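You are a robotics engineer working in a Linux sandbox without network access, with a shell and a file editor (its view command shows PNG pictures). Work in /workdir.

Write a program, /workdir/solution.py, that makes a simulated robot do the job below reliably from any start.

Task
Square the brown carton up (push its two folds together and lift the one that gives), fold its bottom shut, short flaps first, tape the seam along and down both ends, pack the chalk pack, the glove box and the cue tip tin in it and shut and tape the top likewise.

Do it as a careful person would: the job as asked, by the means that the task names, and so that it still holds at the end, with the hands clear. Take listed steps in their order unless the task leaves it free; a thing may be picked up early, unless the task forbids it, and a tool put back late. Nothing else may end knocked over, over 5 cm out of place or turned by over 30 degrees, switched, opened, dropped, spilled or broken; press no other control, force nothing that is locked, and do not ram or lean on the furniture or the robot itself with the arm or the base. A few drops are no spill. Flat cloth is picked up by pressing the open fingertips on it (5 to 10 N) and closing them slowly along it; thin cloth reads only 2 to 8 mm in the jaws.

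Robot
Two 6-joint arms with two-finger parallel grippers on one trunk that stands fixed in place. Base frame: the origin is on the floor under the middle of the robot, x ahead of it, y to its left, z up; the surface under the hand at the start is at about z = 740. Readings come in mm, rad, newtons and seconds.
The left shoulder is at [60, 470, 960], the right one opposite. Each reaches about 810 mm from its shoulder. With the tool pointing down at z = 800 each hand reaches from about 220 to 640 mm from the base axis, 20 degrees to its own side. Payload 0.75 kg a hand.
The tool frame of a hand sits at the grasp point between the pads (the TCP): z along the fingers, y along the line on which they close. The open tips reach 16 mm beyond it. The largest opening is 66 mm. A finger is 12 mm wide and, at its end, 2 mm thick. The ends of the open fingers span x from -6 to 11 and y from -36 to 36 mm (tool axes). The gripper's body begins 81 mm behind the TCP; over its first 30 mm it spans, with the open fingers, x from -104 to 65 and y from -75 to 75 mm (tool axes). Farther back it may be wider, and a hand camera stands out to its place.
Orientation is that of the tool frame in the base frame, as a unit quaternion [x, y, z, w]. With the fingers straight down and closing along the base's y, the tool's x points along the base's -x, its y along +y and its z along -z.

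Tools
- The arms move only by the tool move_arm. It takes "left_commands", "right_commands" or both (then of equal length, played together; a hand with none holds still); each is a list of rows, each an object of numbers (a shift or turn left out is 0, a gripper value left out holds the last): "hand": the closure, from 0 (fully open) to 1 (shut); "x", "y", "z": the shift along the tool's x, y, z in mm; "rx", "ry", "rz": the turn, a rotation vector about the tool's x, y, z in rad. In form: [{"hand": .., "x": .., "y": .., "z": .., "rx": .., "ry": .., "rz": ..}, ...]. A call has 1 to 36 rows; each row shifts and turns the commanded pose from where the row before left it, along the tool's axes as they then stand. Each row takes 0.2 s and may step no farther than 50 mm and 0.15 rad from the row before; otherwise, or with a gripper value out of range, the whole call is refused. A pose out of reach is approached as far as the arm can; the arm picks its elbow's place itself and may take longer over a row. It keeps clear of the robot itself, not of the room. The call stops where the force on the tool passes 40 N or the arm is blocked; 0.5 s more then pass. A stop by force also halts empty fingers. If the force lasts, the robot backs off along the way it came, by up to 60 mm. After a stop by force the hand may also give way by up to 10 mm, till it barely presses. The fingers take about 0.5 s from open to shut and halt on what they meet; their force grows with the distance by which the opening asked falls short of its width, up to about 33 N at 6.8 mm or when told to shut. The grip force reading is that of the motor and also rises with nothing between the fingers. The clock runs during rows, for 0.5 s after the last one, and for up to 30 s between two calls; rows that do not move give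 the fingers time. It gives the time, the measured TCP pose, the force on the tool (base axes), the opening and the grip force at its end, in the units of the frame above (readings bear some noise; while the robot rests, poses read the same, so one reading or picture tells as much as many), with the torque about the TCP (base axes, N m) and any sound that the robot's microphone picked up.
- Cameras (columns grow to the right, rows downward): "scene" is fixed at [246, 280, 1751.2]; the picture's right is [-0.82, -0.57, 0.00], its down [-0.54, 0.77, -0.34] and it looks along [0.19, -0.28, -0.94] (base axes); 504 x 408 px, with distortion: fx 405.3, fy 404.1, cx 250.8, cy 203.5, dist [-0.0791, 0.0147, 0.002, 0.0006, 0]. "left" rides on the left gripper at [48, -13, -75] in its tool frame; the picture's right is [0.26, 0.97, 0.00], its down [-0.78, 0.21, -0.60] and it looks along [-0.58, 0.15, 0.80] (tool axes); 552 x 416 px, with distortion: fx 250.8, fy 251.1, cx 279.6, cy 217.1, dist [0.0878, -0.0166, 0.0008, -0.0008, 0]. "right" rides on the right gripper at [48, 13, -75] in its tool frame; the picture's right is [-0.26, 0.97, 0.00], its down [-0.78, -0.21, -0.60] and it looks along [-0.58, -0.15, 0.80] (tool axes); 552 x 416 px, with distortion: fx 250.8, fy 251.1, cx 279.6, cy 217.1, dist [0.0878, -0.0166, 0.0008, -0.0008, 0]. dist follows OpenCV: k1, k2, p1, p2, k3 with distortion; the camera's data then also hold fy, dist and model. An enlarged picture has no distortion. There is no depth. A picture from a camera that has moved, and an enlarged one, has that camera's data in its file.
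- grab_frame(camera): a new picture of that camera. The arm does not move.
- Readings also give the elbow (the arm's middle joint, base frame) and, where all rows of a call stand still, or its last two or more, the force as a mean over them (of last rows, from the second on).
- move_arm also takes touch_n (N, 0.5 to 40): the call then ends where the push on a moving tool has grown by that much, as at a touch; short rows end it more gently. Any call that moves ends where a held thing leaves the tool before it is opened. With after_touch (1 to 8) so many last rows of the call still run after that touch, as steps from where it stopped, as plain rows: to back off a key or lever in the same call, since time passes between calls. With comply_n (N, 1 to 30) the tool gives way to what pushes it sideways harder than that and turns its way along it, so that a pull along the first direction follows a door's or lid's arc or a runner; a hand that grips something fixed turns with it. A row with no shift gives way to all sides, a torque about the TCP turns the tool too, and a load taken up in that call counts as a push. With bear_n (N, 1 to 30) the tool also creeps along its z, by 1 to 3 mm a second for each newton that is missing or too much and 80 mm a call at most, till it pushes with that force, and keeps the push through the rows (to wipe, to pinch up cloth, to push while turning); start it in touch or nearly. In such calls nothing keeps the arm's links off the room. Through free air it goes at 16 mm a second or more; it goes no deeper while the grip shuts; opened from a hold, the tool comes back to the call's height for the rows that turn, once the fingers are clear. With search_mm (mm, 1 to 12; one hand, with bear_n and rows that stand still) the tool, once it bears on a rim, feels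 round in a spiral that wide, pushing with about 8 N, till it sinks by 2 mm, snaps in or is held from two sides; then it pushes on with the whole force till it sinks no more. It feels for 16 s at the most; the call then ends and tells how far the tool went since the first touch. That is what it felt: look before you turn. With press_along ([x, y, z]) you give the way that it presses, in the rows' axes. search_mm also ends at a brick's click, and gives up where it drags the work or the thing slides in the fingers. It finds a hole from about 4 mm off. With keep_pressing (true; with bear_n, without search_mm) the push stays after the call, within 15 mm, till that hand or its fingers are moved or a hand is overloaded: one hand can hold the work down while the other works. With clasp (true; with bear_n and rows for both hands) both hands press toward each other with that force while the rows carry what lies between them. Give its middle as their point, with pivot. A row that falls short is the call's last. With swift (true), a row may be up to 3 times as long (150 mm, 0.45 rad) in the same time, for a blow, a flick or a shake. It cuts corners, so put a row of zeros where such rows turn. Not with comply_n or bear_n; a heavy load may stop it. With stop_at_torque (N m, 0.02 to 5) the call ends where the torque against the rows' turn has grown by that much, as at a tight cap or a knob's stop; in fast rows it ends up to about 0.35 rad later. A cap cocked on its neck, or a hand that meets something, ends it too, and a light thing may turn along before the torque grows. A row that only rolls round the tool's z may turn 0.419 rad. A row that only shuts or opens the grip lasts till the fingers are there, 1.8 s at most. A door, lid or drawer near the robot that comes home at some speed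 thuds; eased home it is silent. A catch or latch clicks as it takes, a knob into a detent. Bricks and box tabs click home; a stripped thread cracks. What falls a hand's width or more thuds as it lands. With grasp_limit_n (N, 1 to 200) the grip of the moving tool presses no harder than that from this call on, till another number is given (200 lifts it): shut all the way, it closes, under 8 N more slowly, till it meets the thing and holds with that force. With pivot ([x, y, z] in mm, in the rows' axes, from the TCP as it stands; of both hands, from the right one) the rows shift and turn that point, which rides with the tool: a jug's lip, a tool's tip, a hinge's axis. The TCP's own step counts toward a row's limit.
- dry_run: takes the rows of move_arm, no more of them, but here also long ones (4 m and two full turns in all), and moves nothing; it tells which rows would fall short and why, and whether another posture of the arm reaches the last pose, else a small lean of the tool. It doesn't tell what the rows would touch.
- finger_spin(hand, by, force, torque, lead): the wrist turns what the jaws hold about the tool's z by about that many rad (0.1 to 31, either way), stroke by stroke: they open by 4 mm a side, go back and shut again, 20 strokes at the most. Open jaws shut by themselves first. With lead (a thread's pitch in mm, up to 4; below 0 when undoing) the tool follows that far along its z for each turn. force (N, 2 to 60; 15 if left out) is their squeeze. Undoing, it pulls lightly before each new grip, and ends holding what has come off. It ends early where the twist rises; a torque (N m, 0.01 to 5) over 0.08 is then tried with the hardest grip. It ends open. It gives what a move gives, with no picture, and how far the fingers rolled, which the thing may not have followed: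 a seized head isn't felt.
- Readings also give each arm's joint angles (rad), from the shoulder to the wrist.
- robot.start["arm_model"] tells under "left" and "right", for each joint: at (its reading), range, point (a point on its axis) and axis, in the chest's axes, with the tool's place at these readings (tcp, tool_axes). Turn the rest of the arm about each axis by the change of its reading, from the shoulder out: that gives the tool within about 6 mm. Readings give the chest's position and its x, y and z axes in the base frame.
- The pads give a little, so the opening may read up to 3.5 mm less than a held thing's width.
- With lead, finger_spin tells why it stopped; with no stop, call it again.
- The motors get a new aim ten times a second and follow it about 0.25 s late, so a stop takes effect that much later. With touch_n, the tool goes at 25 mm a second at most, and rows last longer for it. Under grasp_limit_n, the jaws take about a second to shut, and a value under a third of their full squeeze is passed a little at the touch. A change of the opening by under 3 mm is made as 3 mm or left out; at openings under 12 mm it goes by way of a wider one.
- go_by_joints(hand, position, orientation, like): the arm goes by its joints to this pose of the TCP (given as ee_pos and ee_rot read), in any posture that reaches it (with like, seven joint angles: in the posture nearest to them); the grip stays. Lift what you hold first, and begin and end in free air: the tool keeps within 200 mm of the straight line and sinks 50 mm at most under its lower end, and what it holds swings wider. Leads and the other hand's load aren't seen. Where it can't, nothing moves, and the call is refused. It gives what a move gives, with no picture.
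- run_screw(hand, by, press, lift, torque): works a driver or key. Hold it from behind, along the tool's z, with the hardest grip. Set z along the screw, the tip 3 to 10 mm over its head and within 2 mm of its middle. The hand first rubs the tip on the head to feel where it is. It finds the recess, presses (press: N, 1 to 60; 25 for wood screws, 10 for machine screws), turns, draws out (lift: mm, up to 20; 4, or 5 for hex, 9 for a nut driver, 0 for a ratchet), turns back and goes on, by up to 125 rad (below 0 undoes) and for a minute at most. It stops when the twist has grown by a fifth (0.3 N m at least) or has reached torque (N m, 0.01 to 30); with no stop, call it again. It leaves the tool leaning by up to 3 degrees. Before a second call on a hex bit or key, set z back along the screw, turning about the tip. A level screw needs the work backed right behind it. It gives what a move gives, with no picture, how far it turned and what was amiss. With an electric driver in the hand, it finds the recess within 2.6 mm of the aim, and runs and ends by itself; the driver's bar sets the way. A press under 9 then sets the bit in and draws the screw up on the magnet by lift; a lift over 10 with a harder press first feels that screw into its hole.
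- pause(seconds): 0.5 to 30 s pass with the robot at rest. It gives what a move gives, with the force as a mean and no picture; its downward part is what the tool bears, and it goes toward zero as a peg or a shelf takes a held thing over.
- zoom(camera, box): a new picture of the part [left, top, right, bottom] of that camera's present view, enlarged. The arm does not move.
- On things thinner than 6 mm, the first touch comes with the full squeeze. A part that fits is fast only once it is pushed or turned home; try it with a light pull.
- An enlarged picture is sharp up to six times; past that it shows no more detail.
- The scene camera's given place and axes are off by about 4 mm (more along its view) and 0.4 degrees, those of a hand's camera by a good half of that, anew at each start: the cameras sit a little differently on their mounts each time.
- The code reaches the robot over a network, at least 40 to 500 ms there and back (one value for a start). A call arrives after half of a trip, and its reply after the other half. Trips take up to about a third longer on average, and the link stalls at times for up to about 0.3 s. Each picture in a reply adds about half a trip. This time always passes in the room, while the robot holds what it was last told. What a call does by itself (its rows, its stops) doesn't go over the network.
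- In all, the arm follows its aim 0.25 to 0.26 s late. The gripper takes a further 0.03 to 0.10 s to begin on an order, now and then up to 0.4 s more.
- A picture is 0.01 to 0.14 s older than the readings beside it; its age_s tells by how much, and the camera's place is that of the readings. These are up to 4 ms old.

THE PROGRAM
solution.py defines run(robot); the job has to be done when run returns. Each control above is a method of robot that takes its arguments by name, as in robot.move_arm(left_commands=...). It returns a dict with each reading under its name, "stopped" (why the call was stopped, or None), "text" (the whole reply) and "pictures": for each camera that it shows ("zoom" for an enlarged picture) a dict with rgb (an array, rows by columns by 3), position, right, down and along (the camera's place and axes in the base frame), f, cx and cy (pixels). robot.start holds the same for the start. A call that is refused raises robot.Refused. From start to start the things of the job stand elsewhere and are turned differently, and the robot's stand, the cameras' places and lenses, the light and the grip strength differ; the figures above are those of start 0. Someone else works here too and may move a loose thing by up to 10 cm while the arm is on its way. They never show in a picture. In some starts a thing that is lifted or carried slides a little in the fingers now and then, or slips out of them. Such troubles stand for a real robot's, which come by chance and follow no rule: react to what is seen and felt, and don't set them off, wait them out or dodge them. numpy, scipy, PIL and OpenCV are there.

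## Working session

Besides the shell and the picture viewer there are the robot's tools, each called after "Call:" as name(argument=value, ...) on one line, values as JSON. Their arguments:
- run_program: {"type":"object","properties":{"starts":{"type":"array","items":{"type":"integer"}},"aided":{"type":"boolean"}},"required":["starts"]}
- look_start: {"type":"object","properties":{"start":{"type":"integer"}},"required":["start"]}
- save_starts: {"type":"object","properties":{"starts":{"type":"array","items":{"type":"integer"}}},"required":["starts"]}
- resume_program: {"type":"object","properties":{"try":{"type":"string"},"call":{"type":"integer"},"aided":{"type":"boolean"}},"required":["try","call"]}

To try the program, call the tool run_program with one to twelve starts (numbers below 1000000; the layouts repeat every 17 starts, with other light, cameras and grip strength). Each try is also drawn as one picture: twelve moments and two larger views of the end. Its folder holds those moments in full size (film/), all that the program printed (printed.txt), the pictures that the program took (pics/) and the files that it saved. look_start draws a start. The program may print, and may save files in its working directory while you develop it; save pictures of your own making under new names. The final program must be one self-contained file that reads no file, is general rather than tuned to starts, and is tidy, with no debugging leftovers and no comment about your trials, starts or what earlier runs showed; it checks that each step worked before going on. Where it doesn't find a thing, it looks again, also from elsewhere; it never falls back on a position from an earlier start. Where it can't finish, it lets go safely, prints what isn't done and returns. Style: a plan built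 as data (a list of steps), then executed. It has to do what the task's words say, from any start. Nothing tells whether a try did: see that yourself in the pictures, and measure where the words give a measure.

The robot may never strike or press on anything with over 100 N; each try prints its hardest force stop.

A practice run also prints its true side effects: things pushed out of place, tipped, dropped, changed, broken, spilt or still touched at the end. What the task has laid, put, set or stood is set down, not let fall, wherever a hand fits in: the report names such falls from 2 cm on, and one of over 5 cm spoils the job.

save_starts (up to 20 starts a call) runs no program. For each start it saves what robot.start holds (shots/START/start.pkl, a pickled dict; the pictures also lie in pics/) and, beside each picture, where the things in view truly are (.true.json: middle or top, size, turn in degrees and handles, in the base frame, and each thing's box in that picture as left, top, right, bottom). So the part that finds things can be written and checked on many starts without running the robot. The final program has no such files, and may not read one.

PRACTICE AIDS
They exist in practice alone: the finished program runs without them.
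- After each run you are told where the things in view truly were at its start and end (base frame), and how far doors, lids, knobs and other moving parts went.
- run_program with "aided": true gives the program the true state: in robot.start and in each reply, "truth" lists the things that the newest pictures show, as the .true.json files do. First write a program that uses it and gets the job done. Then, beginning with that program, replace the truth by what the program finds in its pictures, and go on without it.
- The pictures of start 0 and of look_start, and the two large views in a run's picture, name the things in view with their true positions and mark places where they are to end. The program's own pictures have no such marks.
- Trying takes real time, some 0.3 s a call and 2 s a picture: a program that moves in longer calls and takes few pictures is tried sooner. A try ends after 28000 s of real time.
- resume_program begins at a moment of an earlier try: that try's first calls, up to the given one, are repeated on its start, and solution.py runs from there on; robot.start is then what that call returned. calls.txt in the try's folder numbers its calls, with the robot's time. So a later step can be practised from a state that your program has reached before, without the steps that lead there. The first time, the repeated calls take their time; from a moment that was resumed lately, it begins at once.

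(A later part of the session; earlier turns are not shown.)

```bash
cd /workdir && wc -l src/p*.py && cat src/p7_tape.py
```

```text
  230 src/p1_base.py
  456 src/p2_see.py
  233 src/p3_job.py
   66 src/p4_steps.py
  210 src/p5_items.py
  286 src/p6_carton.py
  248 src/p7_tape.py
   68 src/p8_pack.py
   62 src/p9_plan.py
 1859 total


# ---------------------------------------------------------------- the tape gun

HANDLE = np.array([-38.0, -17, GUN_MIDDLE - 2])
ROLLER = np.array([142.0, -51, GUN_MIDDLE])
HANDLE_WIDTH = 24

Mount = namedtuple("Mount", "axes origin")


def gun_grasp(pose):
    ahead = heading(pose[2])
    place = turn(Z * pose[2]) @ HANDLE + [pose[0], pose[1], TABLE]
    return Aim(place, frame(leaning(ahead, 8), -ahead), grip=closure_for(50))


def mount_gun(job, mount):
    """Notes how the gun sits in the right hand's tool frame."""
    arm = job.arms["right"]
    job.held["right"], job.mount = GUN, mount
    arm.weight, arm.weight_at = 4.0, mount.origin + mount.axes @ [10, -5, GUN_MIDDLE]
    arm.carried = np.array([[-153, -17, 28], [154, -51, 4], [154, -51, 53], [36, 63, 4], [36, 63, 53], [90, 9, 4]]) \
        @ mount.axes.T + mount.origin


def slipped(mount, droop, slide):
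    """The mount after the gun has turned and slid between the pads."""
    turning = turn(-Y * droop).T
    return Mount(turning @ mount.axes, turning @ mount.origin + turning @ mount.axes @ slide)


def holding_gun(job, roller, ahead, lean, push=ZERO):
    """The aim that has the roller there, rolling against `ahead` with the handle leaning that way."""
    down, right = leaning(ahead, lean), cross(ahead, Z)
    axes = np.column_stack([down, cross(right, down), right])
    return Aim(roller, axes @ job.mount.axes.T, push, 1, job.mount.origin + job.mount.axes @ ROLLER)


def take_gun(job):
    """Takes the tape gun by the front of its handle."""
    if "right" in job.held:
        return
    for _ in range(4):
        job.locate([GUN], "right")
        pose = job.things[GUN]
        aim = gun_grasp(pose)
        job.travel(right=backed(aim, 130))
        seen = find_thing(job.views(aim.p, 200, ["right"]), GUN, pose)
        if seen is not None and norm(seen - pose) < 13:
            break
    else:
        raise Setback("the tape gun does not stay put")
    job.gun_home = pose if job.gun_home is None else job.gun_home
    job.move((25, 8), 1, right=[backed(aim, 45), aim])
    job.grip("right", 1, 5, grasp_limit_n=200)
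    if not holds(job, "right", HANDLE_WIDTH):
        raise Setback("the tape gun's handle is not between the fingers")
    p, R = job.arms["right"].pose()
    mount_gun(job, slipped(Mount(R.T @ turn(Z * pose[2]), R.T @ ([pose[0], pose[1], TABLE] - p)), 20, ZERO))
    job.move((8, 20), right=[aim.but(Z * 90, grip=1), aim.but(Z * 220, grip=1)])


def measure_gun(job):
    """Shows the gun to the left camera to learn how it has settled in the grip."""
    shape, colour = Boxes.of(GUN_PARTS + TAPE_SPAN), KINDS[GUN].colour
    for way in (-45, -30, -55):
        ahead, roller = heading(way), np.array([470.0, -240, 1000])
        middle = roller + Z * 130
        job.travel(right=holding_gun(job, roller, ahead, 0), left=gaze("left", middle - ahead * 330 + Z * 20, middle))
        if not holds(job, "right", HANDLE_WIDTH):
            raise Setback("the tape gun has slipped out of the hand")
        p, R = job.arms["right"].pose()
        views = job.views(middle, 220, ["left"])
        for view in views:
            view.dusk = -1

        def build(x):
            mount = slipped(job.mount, x[0], np.array(x[1:]))
            return shape.placed(R @ mount.axes, p + R @ mount.origin)

        x, _ = climb(views, build, colour, np.zeros(4), (8, 4, 0, 0), 4)
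        fit = refine(views, build, colour, x, (10, 1, 1, 2), spacing=6, nudge=0.8)
        if fit.edges >= 40 and fit.share > 0.6 and fit.doubt[0] < 1.2:
            mount_gun(job, slipped(job.mount, fit.x[0], fit.x[1:]))
            return
    raise Setback("the tape gun is not to be seen in the hand")


def return_gun(job):
    """Lays the tape gun down where it was taken; it turns level in the grip as its roller meets the table."""
    if "right" not in job.held:
        return
    home = job.gun_home
    aim = gun_grasp(home).but(grip=1)
    job.travel(right=aim.but(Z * 220))
    job.move((20, 7), right=[aim.but(Z * 120), aim.but(Z * 20)])
    job.arms["right"].weight = 0.0
    job.move(4, 2, right=aim.but(-Z * 2))
    release(job, "right", 50)
    job.move((10, 25), right=[backed(aim.but(grip=None), 40), backed(aim.but(grip=None), 120)])
    job.locate([GUN], "right")
    if norm(job.things[GUN][:2] - home[:2]) > 25 or abs(wrap(job.things[GUN][2] - home[2])) > 15:
        raise Setback("the tape gun is not back in its place")
    job.gun_home = None


# ---------------------------------------------------------------- taping

# The roller's way: along the seam, over the shut flaps, the handle's lean and veer, and the push along and down.
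OVER_THE_FAR_END = ((142, 70, 34, -3, 0, 0),)
DOWN_THE_FAR_END = ((142, 30, 30, -2, 0, 0), (139, -15, 24, -1, 0, 0), (135, -33, 18, -1, 0, 0), (128, -33, 15, -1, 0, 0))
UP_THE_FAR_END = ((126, -20, 18, -1, -6.5, 0), (126, -4, 23, -1, -6.5, 0))
OVER_THE_FAR_EDGE = ((124, 6, 26, -1, -2, -1), (116, 15, 27, 0, 0, -1), (106, 14, 26, 0, 0, 0), (101, 12, 26, 0, -1, 9),
                     (55, 12, 24, 0, -1, 10))
ALONG_THE_SEAM = ((-70, 12, 47, 3, -1, 11),)
ROUND_THE_NEAR_EDGE = ((-104, 12, 50, 4, -1, 10), (-118, 9, 50, 5, 0, 6), (-128, 4, 51, 8, 0, 3), (-135, -2, 56, 14, 0, 0),
                       (-135, -10, 66, 14, 0, 0), (-131, -16, 66, 14, 6, 0))
DOWN_THE_NEAR_END = ((-131, -44, 66, 14, 6, 0),)
CUTTING = ((-130, -42, 45, 10, 4.5, 0), (-131, -42, 29, 6, 4, 0))
CLEAR_OF_THE_END = ((-145, -42, 32, 6, 0, 0), (-155, -20, 34, 6, 0, 0), (-155, 60, 34, 6, 0, 0))
PULLING_OFF = ((-195, 50, 55, 12, 0, 0),)
LEG = 44


def roller_aims(job, c, way):
    return [holding_gun(job, c.point(along, 0, c.crease + BOARD / 2 + height), heading(c.pose[2] + veer), lean,
                        c.axes[0] * forth - Z * down) for along, height, lean, veer, forth, down in way]


def straddle(c, height, down=0.0, forth=0.0):
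    """The open left fingers, one on each long flap."""
    way = heading(c.pose[2] - 40)
    return Aim(c.point(-32, 0, c.crease + BOARD / 2 + height), frame(leaning(way, 45), way), c.axes[0] * forth - Z * down, 0,
               np.array([-5, 0, 16.0]))


def steadier(c, height, down=0.0, forth=0.0):
    """The shut left fingers, on the seam behind the gun."""
    way = heading(c.pose[2] - 100)
    return Aim(c.point(50, 0, c.crease + BOARD / 2 + height), frame(leaning(way, 40), -way), c.axes[0] * forth - Z * down, 1,
               np.array([5, 0, 16.0]))


def roll(job, c, way, holder=None, step=6):
    """Runs the roller along a way while the left hand holds the carton against it."""
    aims = roller_aims(job, c, way)
    left = {"left": [holder(c, 0, 19, -0.5 * aim.push @ c.axes[0]) for aim in aims]} if holder else {}
    job.move(step, right=aims, **left)


def feel(job, normal, give):
    """With the roller on a face of the carton, corrects where it is thought to sit in the hand; the grip gives a little."""
    arm = job.arms["right"]
    miss = arm.error() @ normal + give
    if abs(miss) > 18 or norm(arm.error()) > 28:
        raise Setback("the roller does not meet the carton where it should")
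    mount_gun(job, Mount(job.mount.axes, job.mount.origin - arm.aim.R.T @ normal * miss))


def check_unrolling(job):
    if "rip" not in job.sounds or "snap" in job.sounds:
        raise Setback("the tape does not run")
    job.sounds = ""


def stick_on(job, c):
    """Presses the roller on the far end, harder and harder, until the tape is heard to take."""
    roll(job, c, DOWN_THE_FAR_END, straddle, (20, 15, 12, 5))
    height = -LEG - np.clip(job.arms["right"].error()[2], -18, 5)
    job.sounds = ""
    for push in PUSHES:
        roll(job, c, [(126, height, 15, -1, -push, 0)], straddle)
        feel(job, c.axes[0], 0.8 * push)
        if "rip" in job.sounds:
            break
PUSHES=(3,4,5,6,7)


def lay_tape(job):
    """Shuts the long flaps with the left hand and runs the gun up the far end, along the seam and down the near end."""
    job.carton = facing(job.carton, X)
    c = job.approach_carton(lambda c: {"left": straddle(c, 85), "right": roller_aims(job, c, OVER_THE_FAR_END)[0]})
    ahead, left = c.axes
    job.move((15, 7), left=[straddle(c, 50), straddle(c, 20, 9), straddle(c, 0, 18)])
    if job.arms["left"].error()[2] > 8:
        raise Setback("the long flaps do not shut")
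    stick_on(job, c)
    roll(job, c, UP_THE_FAR_END + OVER_THE_FAR_EDGE, straddle)
    job.carton = replace(c, flaps=(90, 90, 90, 90), taped=True)
    feel(job, Z, 1)
    job.move((8, 10, 20, 30), left=[straddle(c, 0), straddle(c, 18), straddle(c, 50).but(left * 90),
                                    steadier(c, 90).but(left * 110 - ahead * 30)])
    roll(job, c, ALONG_THE_SEAM, step=8)
    feel(job, Z, 4)
    job.move((30, 20, 6), left=[steadier(c, 70).but(left * 70), steadier(c, 15), steadier(c, 0), steadier(c, 0, 19)])
    roll(job, c, ROUND_THE_NEAR_EDGE, steadier)
    feel(job, -ahead, 3)
    job.sounds = ""
    roll(job, c, DOWN_THE_NEAR_END + CUTTING, steadier)
    roll(job, c, CLEAR_OF_THE_END, steadier, (6, 12, 20))
    job.move((8, 25), left=[steadier(c, 0), steadier(c, 90).but(left * 60)])
    if "snap" not in job.sounds:
        job.move(15, right=roller_aims(job, c, PULLING_OFF))


def taped_share(view, spots, left, normal):
    """The share of spots on a face's middle line that look more orange, on both sides of it, than the card beside them."""
    if unit(view.C - spots.mean(0)) @ normal < 0.25:
        return 0.0
    rgb = view.sample(view.project(spots[:, None] + np.array([-60, -50, 50, 60, -5, 5])[:, None] * left))
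    orange = np.log(rgb[..., 0] / rgb[..., 2])
    return np.mean(orange[:, 4:].min(1) > np.median(orange[:, :4]) + 0.2)


def untaped_parts(job):
    """Looks at the seam and at both ends; names those where the tape does not lie."""
    job.carton = c = facing(job.locate_carton(), X)
    ahead, left = c.axes
    parts = {"seam": (np.array([c.point(along, 0, c.crease + BOARD / 2) for along in range(-95, 96, 10)]), Z)}
    for name, s in (("near end", -1), ("far end", 1)):
        parts[name] = np.array([c.point(s * (LENGTH / 2 + BOARD), 0, c.crease - depth) for depth in range(10, 35, 4)]), s * ahead
    for rise, out in ((130, 100), (200, 140), (90, 120)):
        job.travel(left=gaze("left", c.point(115 + out, 200, c.crease + rise), c.point(100, 0, c.crease)),
                   right=gaze("right", c.point(-115 - out, -70, c.crease + rise + 80), c.point(-80, 0, c.crease)))
        views = job.views(job.carton_middle(), 200, SIDE)
        parts = {name: (spots, normal) for name, (spots, normal) in parts.items()
                 if max(taped_share(view, spots, left, normal) for view in views) < 0.85}
        if not parts:
            break
    return list(parts)


def tape_seam(job):
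    swing(job, TAPING_POSE, 14)
    take_gun(job)
    measure_gun(job)
    lay_tape(job)


def inspect_tape(job):
    """Lays another strip over the first if that does not cover the seam and both ends."""
    if untaped_parts(job):
        tape_seam(job)
        return_gun(job)
        missing = untaped_parts(job)
        if missing:
            raise Setback("no tape on the " + " and the ".join(missing))
```

```bash
cd /workdir && cat src/p1_base.py
```

```text
"""Square up a flat carton, fold and tape its bottom, pack three things, fold and tape its top.

Lengths are in mm, forces in N, joint angles in rad and all other angles in degrees.
"""
from collections import namedtuple
from dataclasses import dataclass, field, replace
from functools import lru_cache

import cv2
import numpy as np
from scipy.spatial.transform import Rotation

X, Y, Z = np.eye(3)
ZERO = np.zeros(3)
SIDE = {"left": 1, "right": -1}
TABLE = 740.0


class Setback(Exception):
    """A step did not go as it should."""


# ---------------------------------------------------------------- geometry

def cos(degrees):
    return np.cos(np.radians(degrees))


def sin(degrees):
    return np.sin(np.radians(degrees))


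def norm(v):
    return float(np.linalg.norm(v))


def unit(v):
    return np.asarray(v, float) / norm(v)


def cross(a, b):
    return np.array([a[1] * b[2] - a[2] * b[1], a[2] * b[0] - a[0] * b[2], a[0] * b[1] - a[1] * b[0]])


def heading(degrees):
    return np.array([cos(degrees), sin(degrees), 0.0])


def wrap(degrees, period=360):
    return (degrees + period / 2) % period - period / 2


def turn(vector):
    """The rotation by a rotation vector given in degrees."""
    return cv2.Rodrigues(np.radians(np.asarray(vector, float)))[0]


def angle_between(A, B):
    return np.degrees(np.arccos(np.clip((np.trace(A.T @ B) - 1) / 2, -1, 1)))


def frame(z, x):
    """The axes with the given z whose x is as near to the given one as can be."""
    z = unit(z)
    y = unit(cross(z, x))
    return np.column_stack([cross(y, z), y, z])


def leaning(towards, degrees):
    """The direction of fingers that point down and lean their tips that far towards a side."""
    return towards * sin(degrees) - Z * cos(degrees)


# ---------------------------------------------------------------- kinematics

UPPER_ARM, FOREARM, HAND = np.array([59.55, 0.0, 300.0]), 300.0, 199.7
JOINT_LOW = np.radians([-175, -104, 22, -175, 6, -175])
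JOINT_HIGH = np.radians([175, 70, 178, 175, 126, 175])
JOINT_STIFFNESS = np.array([80.0, 450, 350, 60, 90, 15])
JOINT_FRICTION = np.array([0.004, 0.0095, 0.009, 0.004, 0.004, 0.007])
JOINT_SAG = np.array([0, 0.002, 0.002, 0, 0, 0])


def shoulder(hand):
    return np.array([60.0, 470.0 * SIDE[hand], 960.0])


def about_y(a):
    c, s = np.cos(a), np.sin(a)
    return np.array([[c, 0, s], [0, 1, 0], [-s, 0, c]])


def about_z(a):
    c, s = np.cos(a), np.sin(a)
    return np.array([[c, -s, 0], [s, c, 0], [0, 0, 1]])


def chain(hand, q):
    """The tool's place and axes, and a point on each joint's axis with that axis."""
    waist = about_z(q[0])
    forearm = waist @ about_y(q[1] + q[2])
    rolled = forearm @ about_z(q[3])
    R = rolled @ about_y(q[4]) @ about_z(q[5])
    base = shoulder(hand)
    elbow = base + waist @ about_y(q[1]) @ UPPER_ARM
    wrist = elbow + FOREARM * forearm[:, 2]
    axes = [Z, waist[:, 1], waist[:, 1], forearm[:, 2], rolled[:, 1], R[:, 2]]
    return wrist + HAND * R[:, 2], R, [base, base, elbow, wrist, wrist, wrist], axes


def forward(hand, q):
    return chain(hand, q)[:2]


def inverse(hand, p, R):
    """The joint angles for a tool pose; out of reach, the elbow leaves its range."""
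    d = p - HAND * R[:, 2] - shoulder(hand)
    upper, crook = norm(UPPER_ARM), np.arctan2(UPPER_ARM[0], UPPER_ARM[2])
    bend = np.arccos(np.clip((d @ d - upper ** 2 - FOREARM ** 2) / (2 * upper * FOREARM), -1, 1))
    inner = np.arctan2(FOREARM * np.sin(bend), upper + FOREARM * np.cos(bend))
    arm = [np.arctan2(d[1], d[0]), np.arctan2(norm(d[:2]), d[2]) - inner - crook, bend + crook]
    M = (about_z(arm[0]) @ about_y(arm[1] + arm[2])).T @ R
    return np.array(arm + [np.arctan2(M[1, 2], M[0, 2]), np.arccos(np.clip(M[2, 2], -1, 1)), np.arctan2(M[2, 1], -M[2, 0])])


def joint_margin(q):
    return np.degrees(min((q - JOINT_LOW).min(), (JOINT_HIGH - q).min()))


@dataclass
class Aim:
    """Where the tool's point `at` is to be, the tool's axes, its push there and its closure."""
    p: np.ndarray
    R: np.ndarray
    push: np.ndarray = field(default_factory=ZERO.copy)
    grip: float = None
    at: np.ndarray = field(default_factory=ZERO.copy)

    @property
    def tcp(self):
        return self.p - self.R @ self.at

    def but(self, shift=ZERO, **changes):
        return replace(self, p=self.p + shift, **changes)

    def towards(self, other, t):
        p = self.tcp + self.R @ other.at
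        R = self.R @ Rotation.from_rotvec(Rotation.from_matrix(self.R.T @ other.R).as_rotvec() * t).as_matrix()
        return Aim(p + (other.p - p) * t, R, self.push + (other.push - self.push) * t, other.grip, other.at)

    def rows_to(self, other, step):
        span = max(norm(other.tcp - self.tcp) / step, angle_between(self.R, other.R) / 7,
                   norm(other.push - self.push) / 3, 1)
        return int(np.ceil(span - 1e-6))


class Arm:
    """One arm: turns true tool poses and pushes into rows for its soft, slightly misread joints."""

    def __init__(self, hand, reading):
        self.hand = hand
        self.offset = np.zeros(6)
        self.lag = np.zeros(6)
        self.weight, self.weight_at = 0.0, ZERO
        self.carried = np.zeros((0, 3))
        self.read(reading)
        self.restart()

    def read(self, reading):
        h = self.hand
        self.read_pose = np.array(reading[h + "_ee_pos"], float), Rotation.from_quat(reading[h + "_ee_rot"]).as_matrix()
        self.read_q = inverse(h, *self.read_pose)
        self.opening = reading[h + "_opening"]

    def restart(self):
        """Go on from where the arm stands, as the robot does after a stop."""
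        self.command = self.read_pose
        self.q = self.read_q + self.offset
        self.aim = Aim(*self.pose())

    def trim(self, offset):
        self.q = self.q + offset - self.offset
        self.aim = Aim(*forward(self.hand, self.q))
        self.offset = offset

    def pose(self):
        return forward(self.hand, self.read_q + self.offset)

    def error(self):
        p, R = self.pose()
        return p + R @ self.aim.at - self.aim.p

    def margin(self, q):
        return joint_margin(q - self.offset)

    def joints_for(self, aim):
        return inverse(self.hand, aim.tcp, aim.R)

    def ease(self, aims):
        """How far, in degrees, a path keeps from the joints' limits and from jumps of the wrist."""
        q = self.joints_for(aims[0])
        worst = self.margin(q)
        for a, b in zip(aims, aims[1:]):
            n = a.rows_to(b, 40)
            for k in range(1, n + 1):
                if worst < 0:
                    return worst
                last, q = q, self.joints_for(a.towards(b, k / n))
                worst = min(worst, self.margin(q), 45 - np.degrees(np.abs(q - last).max()))
        return worst

    def row(self, aim):
        q = self.joints_for(aim)
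        if self.margin(q) < -3 or np.abs(q - self.q).max() > 0.8:
            raise Setback(f"the {self.hand} arm cannot reach {np.round(aim.tcp)}")
        self.lag = np.clip(self.lag + (q - self.q) / 0.003, -1, 1)
        self.q, self.aim = q, aim
        p, R, points, axes = chain(self.hand, q)
        torque = np.array([axis @ (cross(aim.p - point, aim.push) + cross(p + R @ self.weight_at - point, Z * self.weight))
                           for point, axis in zip(points, axes)]) / 1000
        p, R = forward(self.hand, q - self.offset - JOINT_SAG + JOINT_FRICTION * self.lag + torque / JOINT_STIFFNESS)
        p0, R0 = self.command
        shift, spin = R0.T @ (p - p0), Rotation.from_matrix(R0.T @ R).as_rotvec()
        shift *= 49.5 / max(49.5, norm(shift))
        spin *= 0.149 / max(0.149, norm(spin))
        self.command = p0 + R0 @ shift, R0 @ Rotation.from_rotvec(spin).as_matrix()
        row = dict(zip(("x", "y", "z", "rx", "ry", "rz"), map(float, [*shift, *spin])))
        if aim.grip is not None:
            row["hand"] = float(aim.grip)
        return row
```

```bash
cd /workdir && cat src/p3_job.py src/p4_steps.py
```

```text
# ---------------------------------------------------------------- moving and looking

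def mirrored(*points):
    return [(x, s * y, z) for x, y, z in points for s in (1, -1)]


HAND_POINTS = np.array(mirrored((-6, 35, 16), (11, 35, 16), (0, 41, -3), (0, 49, -25), (0, 62, -65), (22, 75, -85),
                                (-22, 75, -85), (-60, 30, -85), (-104, 30, -85), (-104, 30, -130), (65, 30, -72),
                                (0, 35, -200)), float)
LOOKOUTS = {"left": ((265, 235), (345, 300), (225, 170)), "right": ((265, -325), (345, -380), (225, -235))}
WORK_SPOT = np.array([410.0, -50, 820])


def camera_mount(hand):
    """The place and the axes (right, down, along) of a hand's camera in its tool frame."""
    s = SIDE[hand]
    return np.array([48.0, -13 * s, -75]), frame([-0.577, 0.153 * s, 0.802], [0.256 * s, 0.967, 0])


def camera_aim(hand, eye, target, roll):
    """The aim that puts a hand's camera at `eye` with the target in the part of the picture clear of the fingers."""
    place, axes = camera_mount(hand)
    R = frame(target - eye, cross(Z, target - shoulder(hand))) @ turn(Z * roll) @ turn(-X * 17) @ axes.T
    return Aim(eye - R @ place, R, grip=0)


def gaze(hand, eye, target):
    """An aim within reach that looks at the target from about `eye`."""
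    homewards = unit((shoulder(hand) - eye) * [1, 1, 0])
    aims = [camera_aim(hand, eye + homewards * back, target, roll)
            for back in (0, 25, 50, 80) for roll in (0, 25, -25, 50, -50, 75, -75)]
    return max(aims, key=lambda aim: min(joint_margin(inverse(hand, aim.p, aim.R)), 6))


def room_left(points, floor, back=630):
    """How far points keep from the floor height, the leaflet at the back and the robot's platform."""
    x, _, z = points.T
    return min((z - floor).min(), (back + 0.3 * (z - TABLE) - x).min(), np.maximum(x - 200, z - 835).min())


class Job:
    """The robot, its arms and what is known of the things on the table."""

    def __init__(self, robot):
        self.robot = robot
        self.arms = {hand: Arm(hand, robot.start) for hand in SIDE}
        self.trims = {"scene": np.zeros(6), "left": np.zeros(12), "right": np.zeros(12)}
        self.greys = {camera: [] for camera in self.trims}
        self.scene = None
        self.carton = Carton(LYING, np.array([400.0, -60, 0]), 2.0)
        self.things = {}
        self.packed, self.offered = [], set()
        self.grasp = self.gun_home = self.mount = None
        self.held = {}
        self.sounds = ""

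    def take(self, reply):
        if "left_ee_pos" in reply:
            for arm in self.arms.values():
                arm.read(reply)
        self.sounds += f" {reply.get('heard') or ''}"
        return reply

    def wait(self, seconds):
        self.take(self.robot.pause(seconds=seconds))

    def play(self, paths, **options):
        """Runs one aim a row for each hand given; a stop on the way is a setback."""
        n = max(map(len, paths.values()))
        for first in range(0, n, 36):
            try:
                rows = {hand + "_commands": [self.arms[hand].row(path[min(i, len(path) - 1)])
                                             for i in range(first, min(n, first + 36))] for hand, path in paths.items()}
                stopped = self.take(self.robot.move_arm(**rows, **options))["stopped"]
            except (Setback, self.robot.Refused) as trouble:
                stopped = str(trouble)
            if stopped:
                for hand in paths:
                    self.arms[hand].restart()
                raise Setback(f"a move was stopped: {stopped}")

    def move(self, step=35, hold=0, **aims):
        """Straight moves through the aims of one hand or of both in step; `step` is in mm a row, per leg."""
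        aims = {hand: v if isinstance(v, list) else [v] for hand, v in aims.items()}
        steps = step if isinstance(step, tuple) else (step,)
        paths, here = {hand: [] for hand in aims}, {hand: self.arms[hand].aim for hand in aims}
        for leg in range(max(map(len, aims.values()))):
            there = {hand: v[min(leg, len(v) - 1)] for hand, v in aims.items()}
            n = max(here[hand].rows_to(there[hand], steps[min(leg, len(steps) - 1)]) for hand in aims)
            for hand in aims:
                paths[hand] += [here[hand].towards(there[hand], k / n) for k in range(1, n + 1)]
            here = there
        self.play({hand: path + path[-1:] * hold for hand, path in paths.items()})

    def grip(self, hand, closure, rows=4, **options):
        self.play({hand: [self.arms[hand].aim.but(grip=closure)] * rows}, **options)

    def hand_points(self, hand, q):
        p, R = forward(hand, q)
        return p + np.vstack([HAND_POINTS, self.arms[hand].carried]) @ R.T

    def route(self, hand, goal, others):
        """A path by the joints to the goal, raised as far as it takes to keep clear of everything."""
        arm, carton = self.arms[hand], self.carton.shape()
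        start, end = arm.q, arm.joints_for(goal)
        if arm.margin(end) < -3:
            raise Setback(f"the {hand} arm cannot reach {np.round(goal.tcp)}")

        def clearance(q):
            points = self.hand_points(hand, q)
            apart = np.linalg.norm(points[:, None] - others, axis=2).min(initial=999) - 60
            return min(room_left(points, TABLE + 50), carton.distance(points) - 10, apart)

        def raised(q, lift):
            return q - lift * np.array([0, 1, -0.4, 0, 0, 0])

        def fill(stops):
            path = []
            for a, b in zip(stops, stops[1:]):
                poses = [Aim(*forward(hand, a + (b - a) * t)) for t in np.linspace(0, 1, 9)]
                span = max(max(norm(v.p - u.p) / 36, angle_between(u.R, v.R) / 7) for u, v in zip(poses, poses[1:]))
                n = int(np.ceil(max(8 * span, np.abs(b - a).max() / 0.2, 1)))
                path += [a + (b - a) * k / n for k in range(1, n + 1)]
            return path

        enough, best = min(20, clearance(start) - 2, clearance(end) - 2), (-np.inf, [])
        for up, over in ((0, 0), (0, 0.2), (0.2, 0), (0.2, 0.2), (0, 0.45), (0.45, 0), (0.45, 0.45), (0.75, 0.75)):
            path = fill([start] + [raised(start, up)] * bool(up) + [raised(end, over)] * bool(over) + [end])
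            best = max(best, (min(map(clearance, path)), path), key=lambda option: option[0])
            if best[0] >= enough:
                break
        return [Aim(*forward(hand, q), grip=goal.grip) for q in best[1][:-1]] + [goal]

    def travel(self, **goals):
        """Free moves of one hand or both to their goals."""
        still = [self.hand_points(hand, arm.q) for hand, arm in self.arms.items() if hand not in goals]
        others = np.vstack(still + [np.zeros((0, 3))])
        self.play({hand: self.route(hand, goal, others) for hand, goal in goals.items()})

    def free_hands(self):
        return [hand for hand in SIDE if hand not in self.held]

    def look_out(self, target=WORK_SPOT, choice=0):
        height = min(target[2] + 390, 1240)
        goals = {hand: gaze(hand, np.array([*LOOKOUTS[hand][choice], height]), target) for hand in self.free_hands()}
        goals = {hand: goal for hand, goal in goals.items()
                 if np.abs(self.arms[hand].joints_for(goal) - self.arms[hand].q).max() > 0.05}
        if goals:
            self.travel(**goals)

    def view(self, camera, box=None):
        """A new view from a camera, whole or enlarged."""
        if box is None:
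            picture = self.take(self.robot.grab_frame(camera=camera))["pictures"][camera]
            grey = table_grey(picture["rgb"])
            self.greys[camera] += [] if grey is None else [grey]
        else:
            picture = self.take(self.robot.zoom(camera=camera, box=box))["pictures"]["zoom"]
        white = np.median(self.greys[camera] or [np.full(3, 135.0)], 0)
        view = View(camera, picture, white, self.arms[camera].read_q if camera in SIDE else None)
        view.C, view.R = view.corrected(self.trims[camera])
        if camera == "scene" and box is None:
            self.scene = view
        return view

    def views(self, target, radius, hands):
        """Views from the hands as they stand, and from the scene camera enlarged round the target."""
        middle = self.scene.project(target)
        half = radius * self.scene.f / norm(target - self.scene.C) * self.scene.size / self.scene.size[1]
        low, high = np.maximum(middle - half, 0), np.minimum(middle + half, self.scene.size)
        scene = [self.view("scene", [int(v) for v in (*low, *high)])] if (high - low > 20).all() else []
        return scene + [self.view(hand) for hand in hands]

    def carton_middle(self):
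        c = self.carton
        if c.stance == LYING:
            return c.point(0, -75 * cos(c.skew), TABLE + 75 * sin(c.skew))
        return c.point(0, 0, c.crease - 40)

    def glance_at_carton(self):
        """The carton as it shows from where the hands are, or None."""
        return find_carton(self.views(self.carton_middle(), 250, self.free_hands()), self.carton)

    def locate_carton(self):
        for choice in range(3):
            self.look_out(self.carton_middle(), choice)
            found = self.glance_at_carton()
            if found:
                self.carton = found
                return found
        raise Setback("the carton is not to be seen as it should be")

    def approach_carton(self, hovers):
        """Brings the hands to their hovers by the carton and makes sure that it is still there."""
        before = self.carton
        self.travel(**hovers(before))
        found = self.glance_at_carton()
        if found is None or norm(found.pose - before.pose) > 4:
            if norm(self.locate_carton().pose - before.pose) > 8:
                raise Setback("the carton has been moved")
            self.travel(**hovers(self.carton))
        return self.carton

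    def locate(self, names, hand):
        """Finds loose things, looking with one hand from place after place until all are seen."""
        middle = np.array([470.0, 200 if hand == "left" else -460, TABLE])
        missing = list(names)
        for dx, dy, height in ((-120, 0, 380), (-20, 110, 330), (-170, -90, 330), (-80, -70, 300), (-160, 150, 300)):
            eye = middle + [dx, dy * SIDE[hand], height]
            self.travel(**{hand: gaze(hand, eye, middle + [0, dy * SIDE[hand] / 2, 0])})
            views = self.views(middle, 270, [hand])
            for name in list(missing):
                found = find_thing(views, name, self.things.get(name))
                if found is not None:
                    self.things[name] = found
                    missing.remove(name)
            if not missing:
                return
        raise Setback("not to be seen: " + ", ".join(missing))

    def withdraw(self):
        """Takes all pushes off and backs the hands out along their fingers and upwards."""
        for hand, arm in self.arms.items():
            aim = Aim(*arm.pose())
            if aim.p[2] > TABLE + 300:
                continue
            for back, up in ((50, 70), (0, 90), (80, 20), (30, 20)):
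                path = [aim, aim.but(Z * up / 4 - aim.R[:, 2] * back / 2), aim.but(Z * up - aim.R[:, 2] * back)]
                if arm.ease(path) > 0:
                    self.move(12, **{hand: path})
                    break


# ---------------------------------------------------------------- calibration

def survey_postures(job, hand, count, random):
    """Varied, safe postures from which a hand's camera sees the flat carton, in a short order."""
    arm, target, found = job.arms[hand], job.carton_middle(), []
    for _ in range(20000):
        rise = random.uniform(38, 90)
        line = heading(random.uniform(0, 360)) * cos(rise) + Z * sin(rise)
        aim = camera_aim(hand, target + line * random.uniform(260, 400), target, random.uniform(0, 360))
        q = arm.joints_for(aim)
        points = job.hand_points(hand, q)
        if arm.margin(q) > 9 and abs(q[3]) < 2.3 and room_left(points, TABLE + 60) > 30 \
                and (points[:, 1] * SIDE[hand]).min() > -160:
            found.append((q, aim))
            if len(found) == count:
                break
    q = arm.q
    while found:
        found.sort(key=lambda option: np.abs((option[0] - q) * [2, 2, 2, 1, 1, 0.6]).max())
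        q, aim = found.pop(0)
        yield aim


def calibrate(job):
    """Looks at the flat carton from many sides to learn how far joints and cameras are misread."""
    random = np.random.default_rng(len(job.greys["left"]))
    aside = {hand: gaze(hand, np.array([260.0, 520 * s, 1120]), np.array([400, 380 * s, TABLE])) for hand, s in SIDE.items()}
    job.travel(**aside)
    job.view("scene")

    def overview():
        views = [job.view("scene")] + job.views(job.carton_middle(), 300, ())
        found = find_carton(views, job.carton)
        if not found:
            job.look_out()
            found = job.glance_at_carton()
            job.travel(**aside)
        if not found:
            raise Setback("the flat carton is not to be seen")
        return views[-1], found

    scene, job.carton = overview()
    shape = job.carton.shape()
    seen = [(scene, refine([scene], lambda x: job.carton.given(x).shape(), CARD, job.carton.numbers(),
                           (10, 10, 5) + (0.01,) * 5).matches[0])]
    for hand in SIDE:
        own = []
        for aim in survey_postures(job, hand, 18, random):
            job.travel(**{hand: aim})
            view = job.view(hand)
            match = edges_of(view, shape)
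            own += [(view, match)] if match else []
        job.travel(**{hand: aside[hand]})
        if len(own) < 9:
            raise Setback(f"the {hand} camera saw too little of the carton")
        seen += own
    if norm(overview()[1].pose - job.carton.pose) > 3:
        raise Setback("the carton was moved during the survey")
    pose, trims, residual = fit_trims(*zip(*seen), job.carton)
    if residual > 0.45:
        raise Setback("the views of the carton disagree")
    job.carton.pose, job.trims = pose, trims
    for hand, arm in job.arms.items():
        arm.trim(np.radians(trims[hand][6:]))
```

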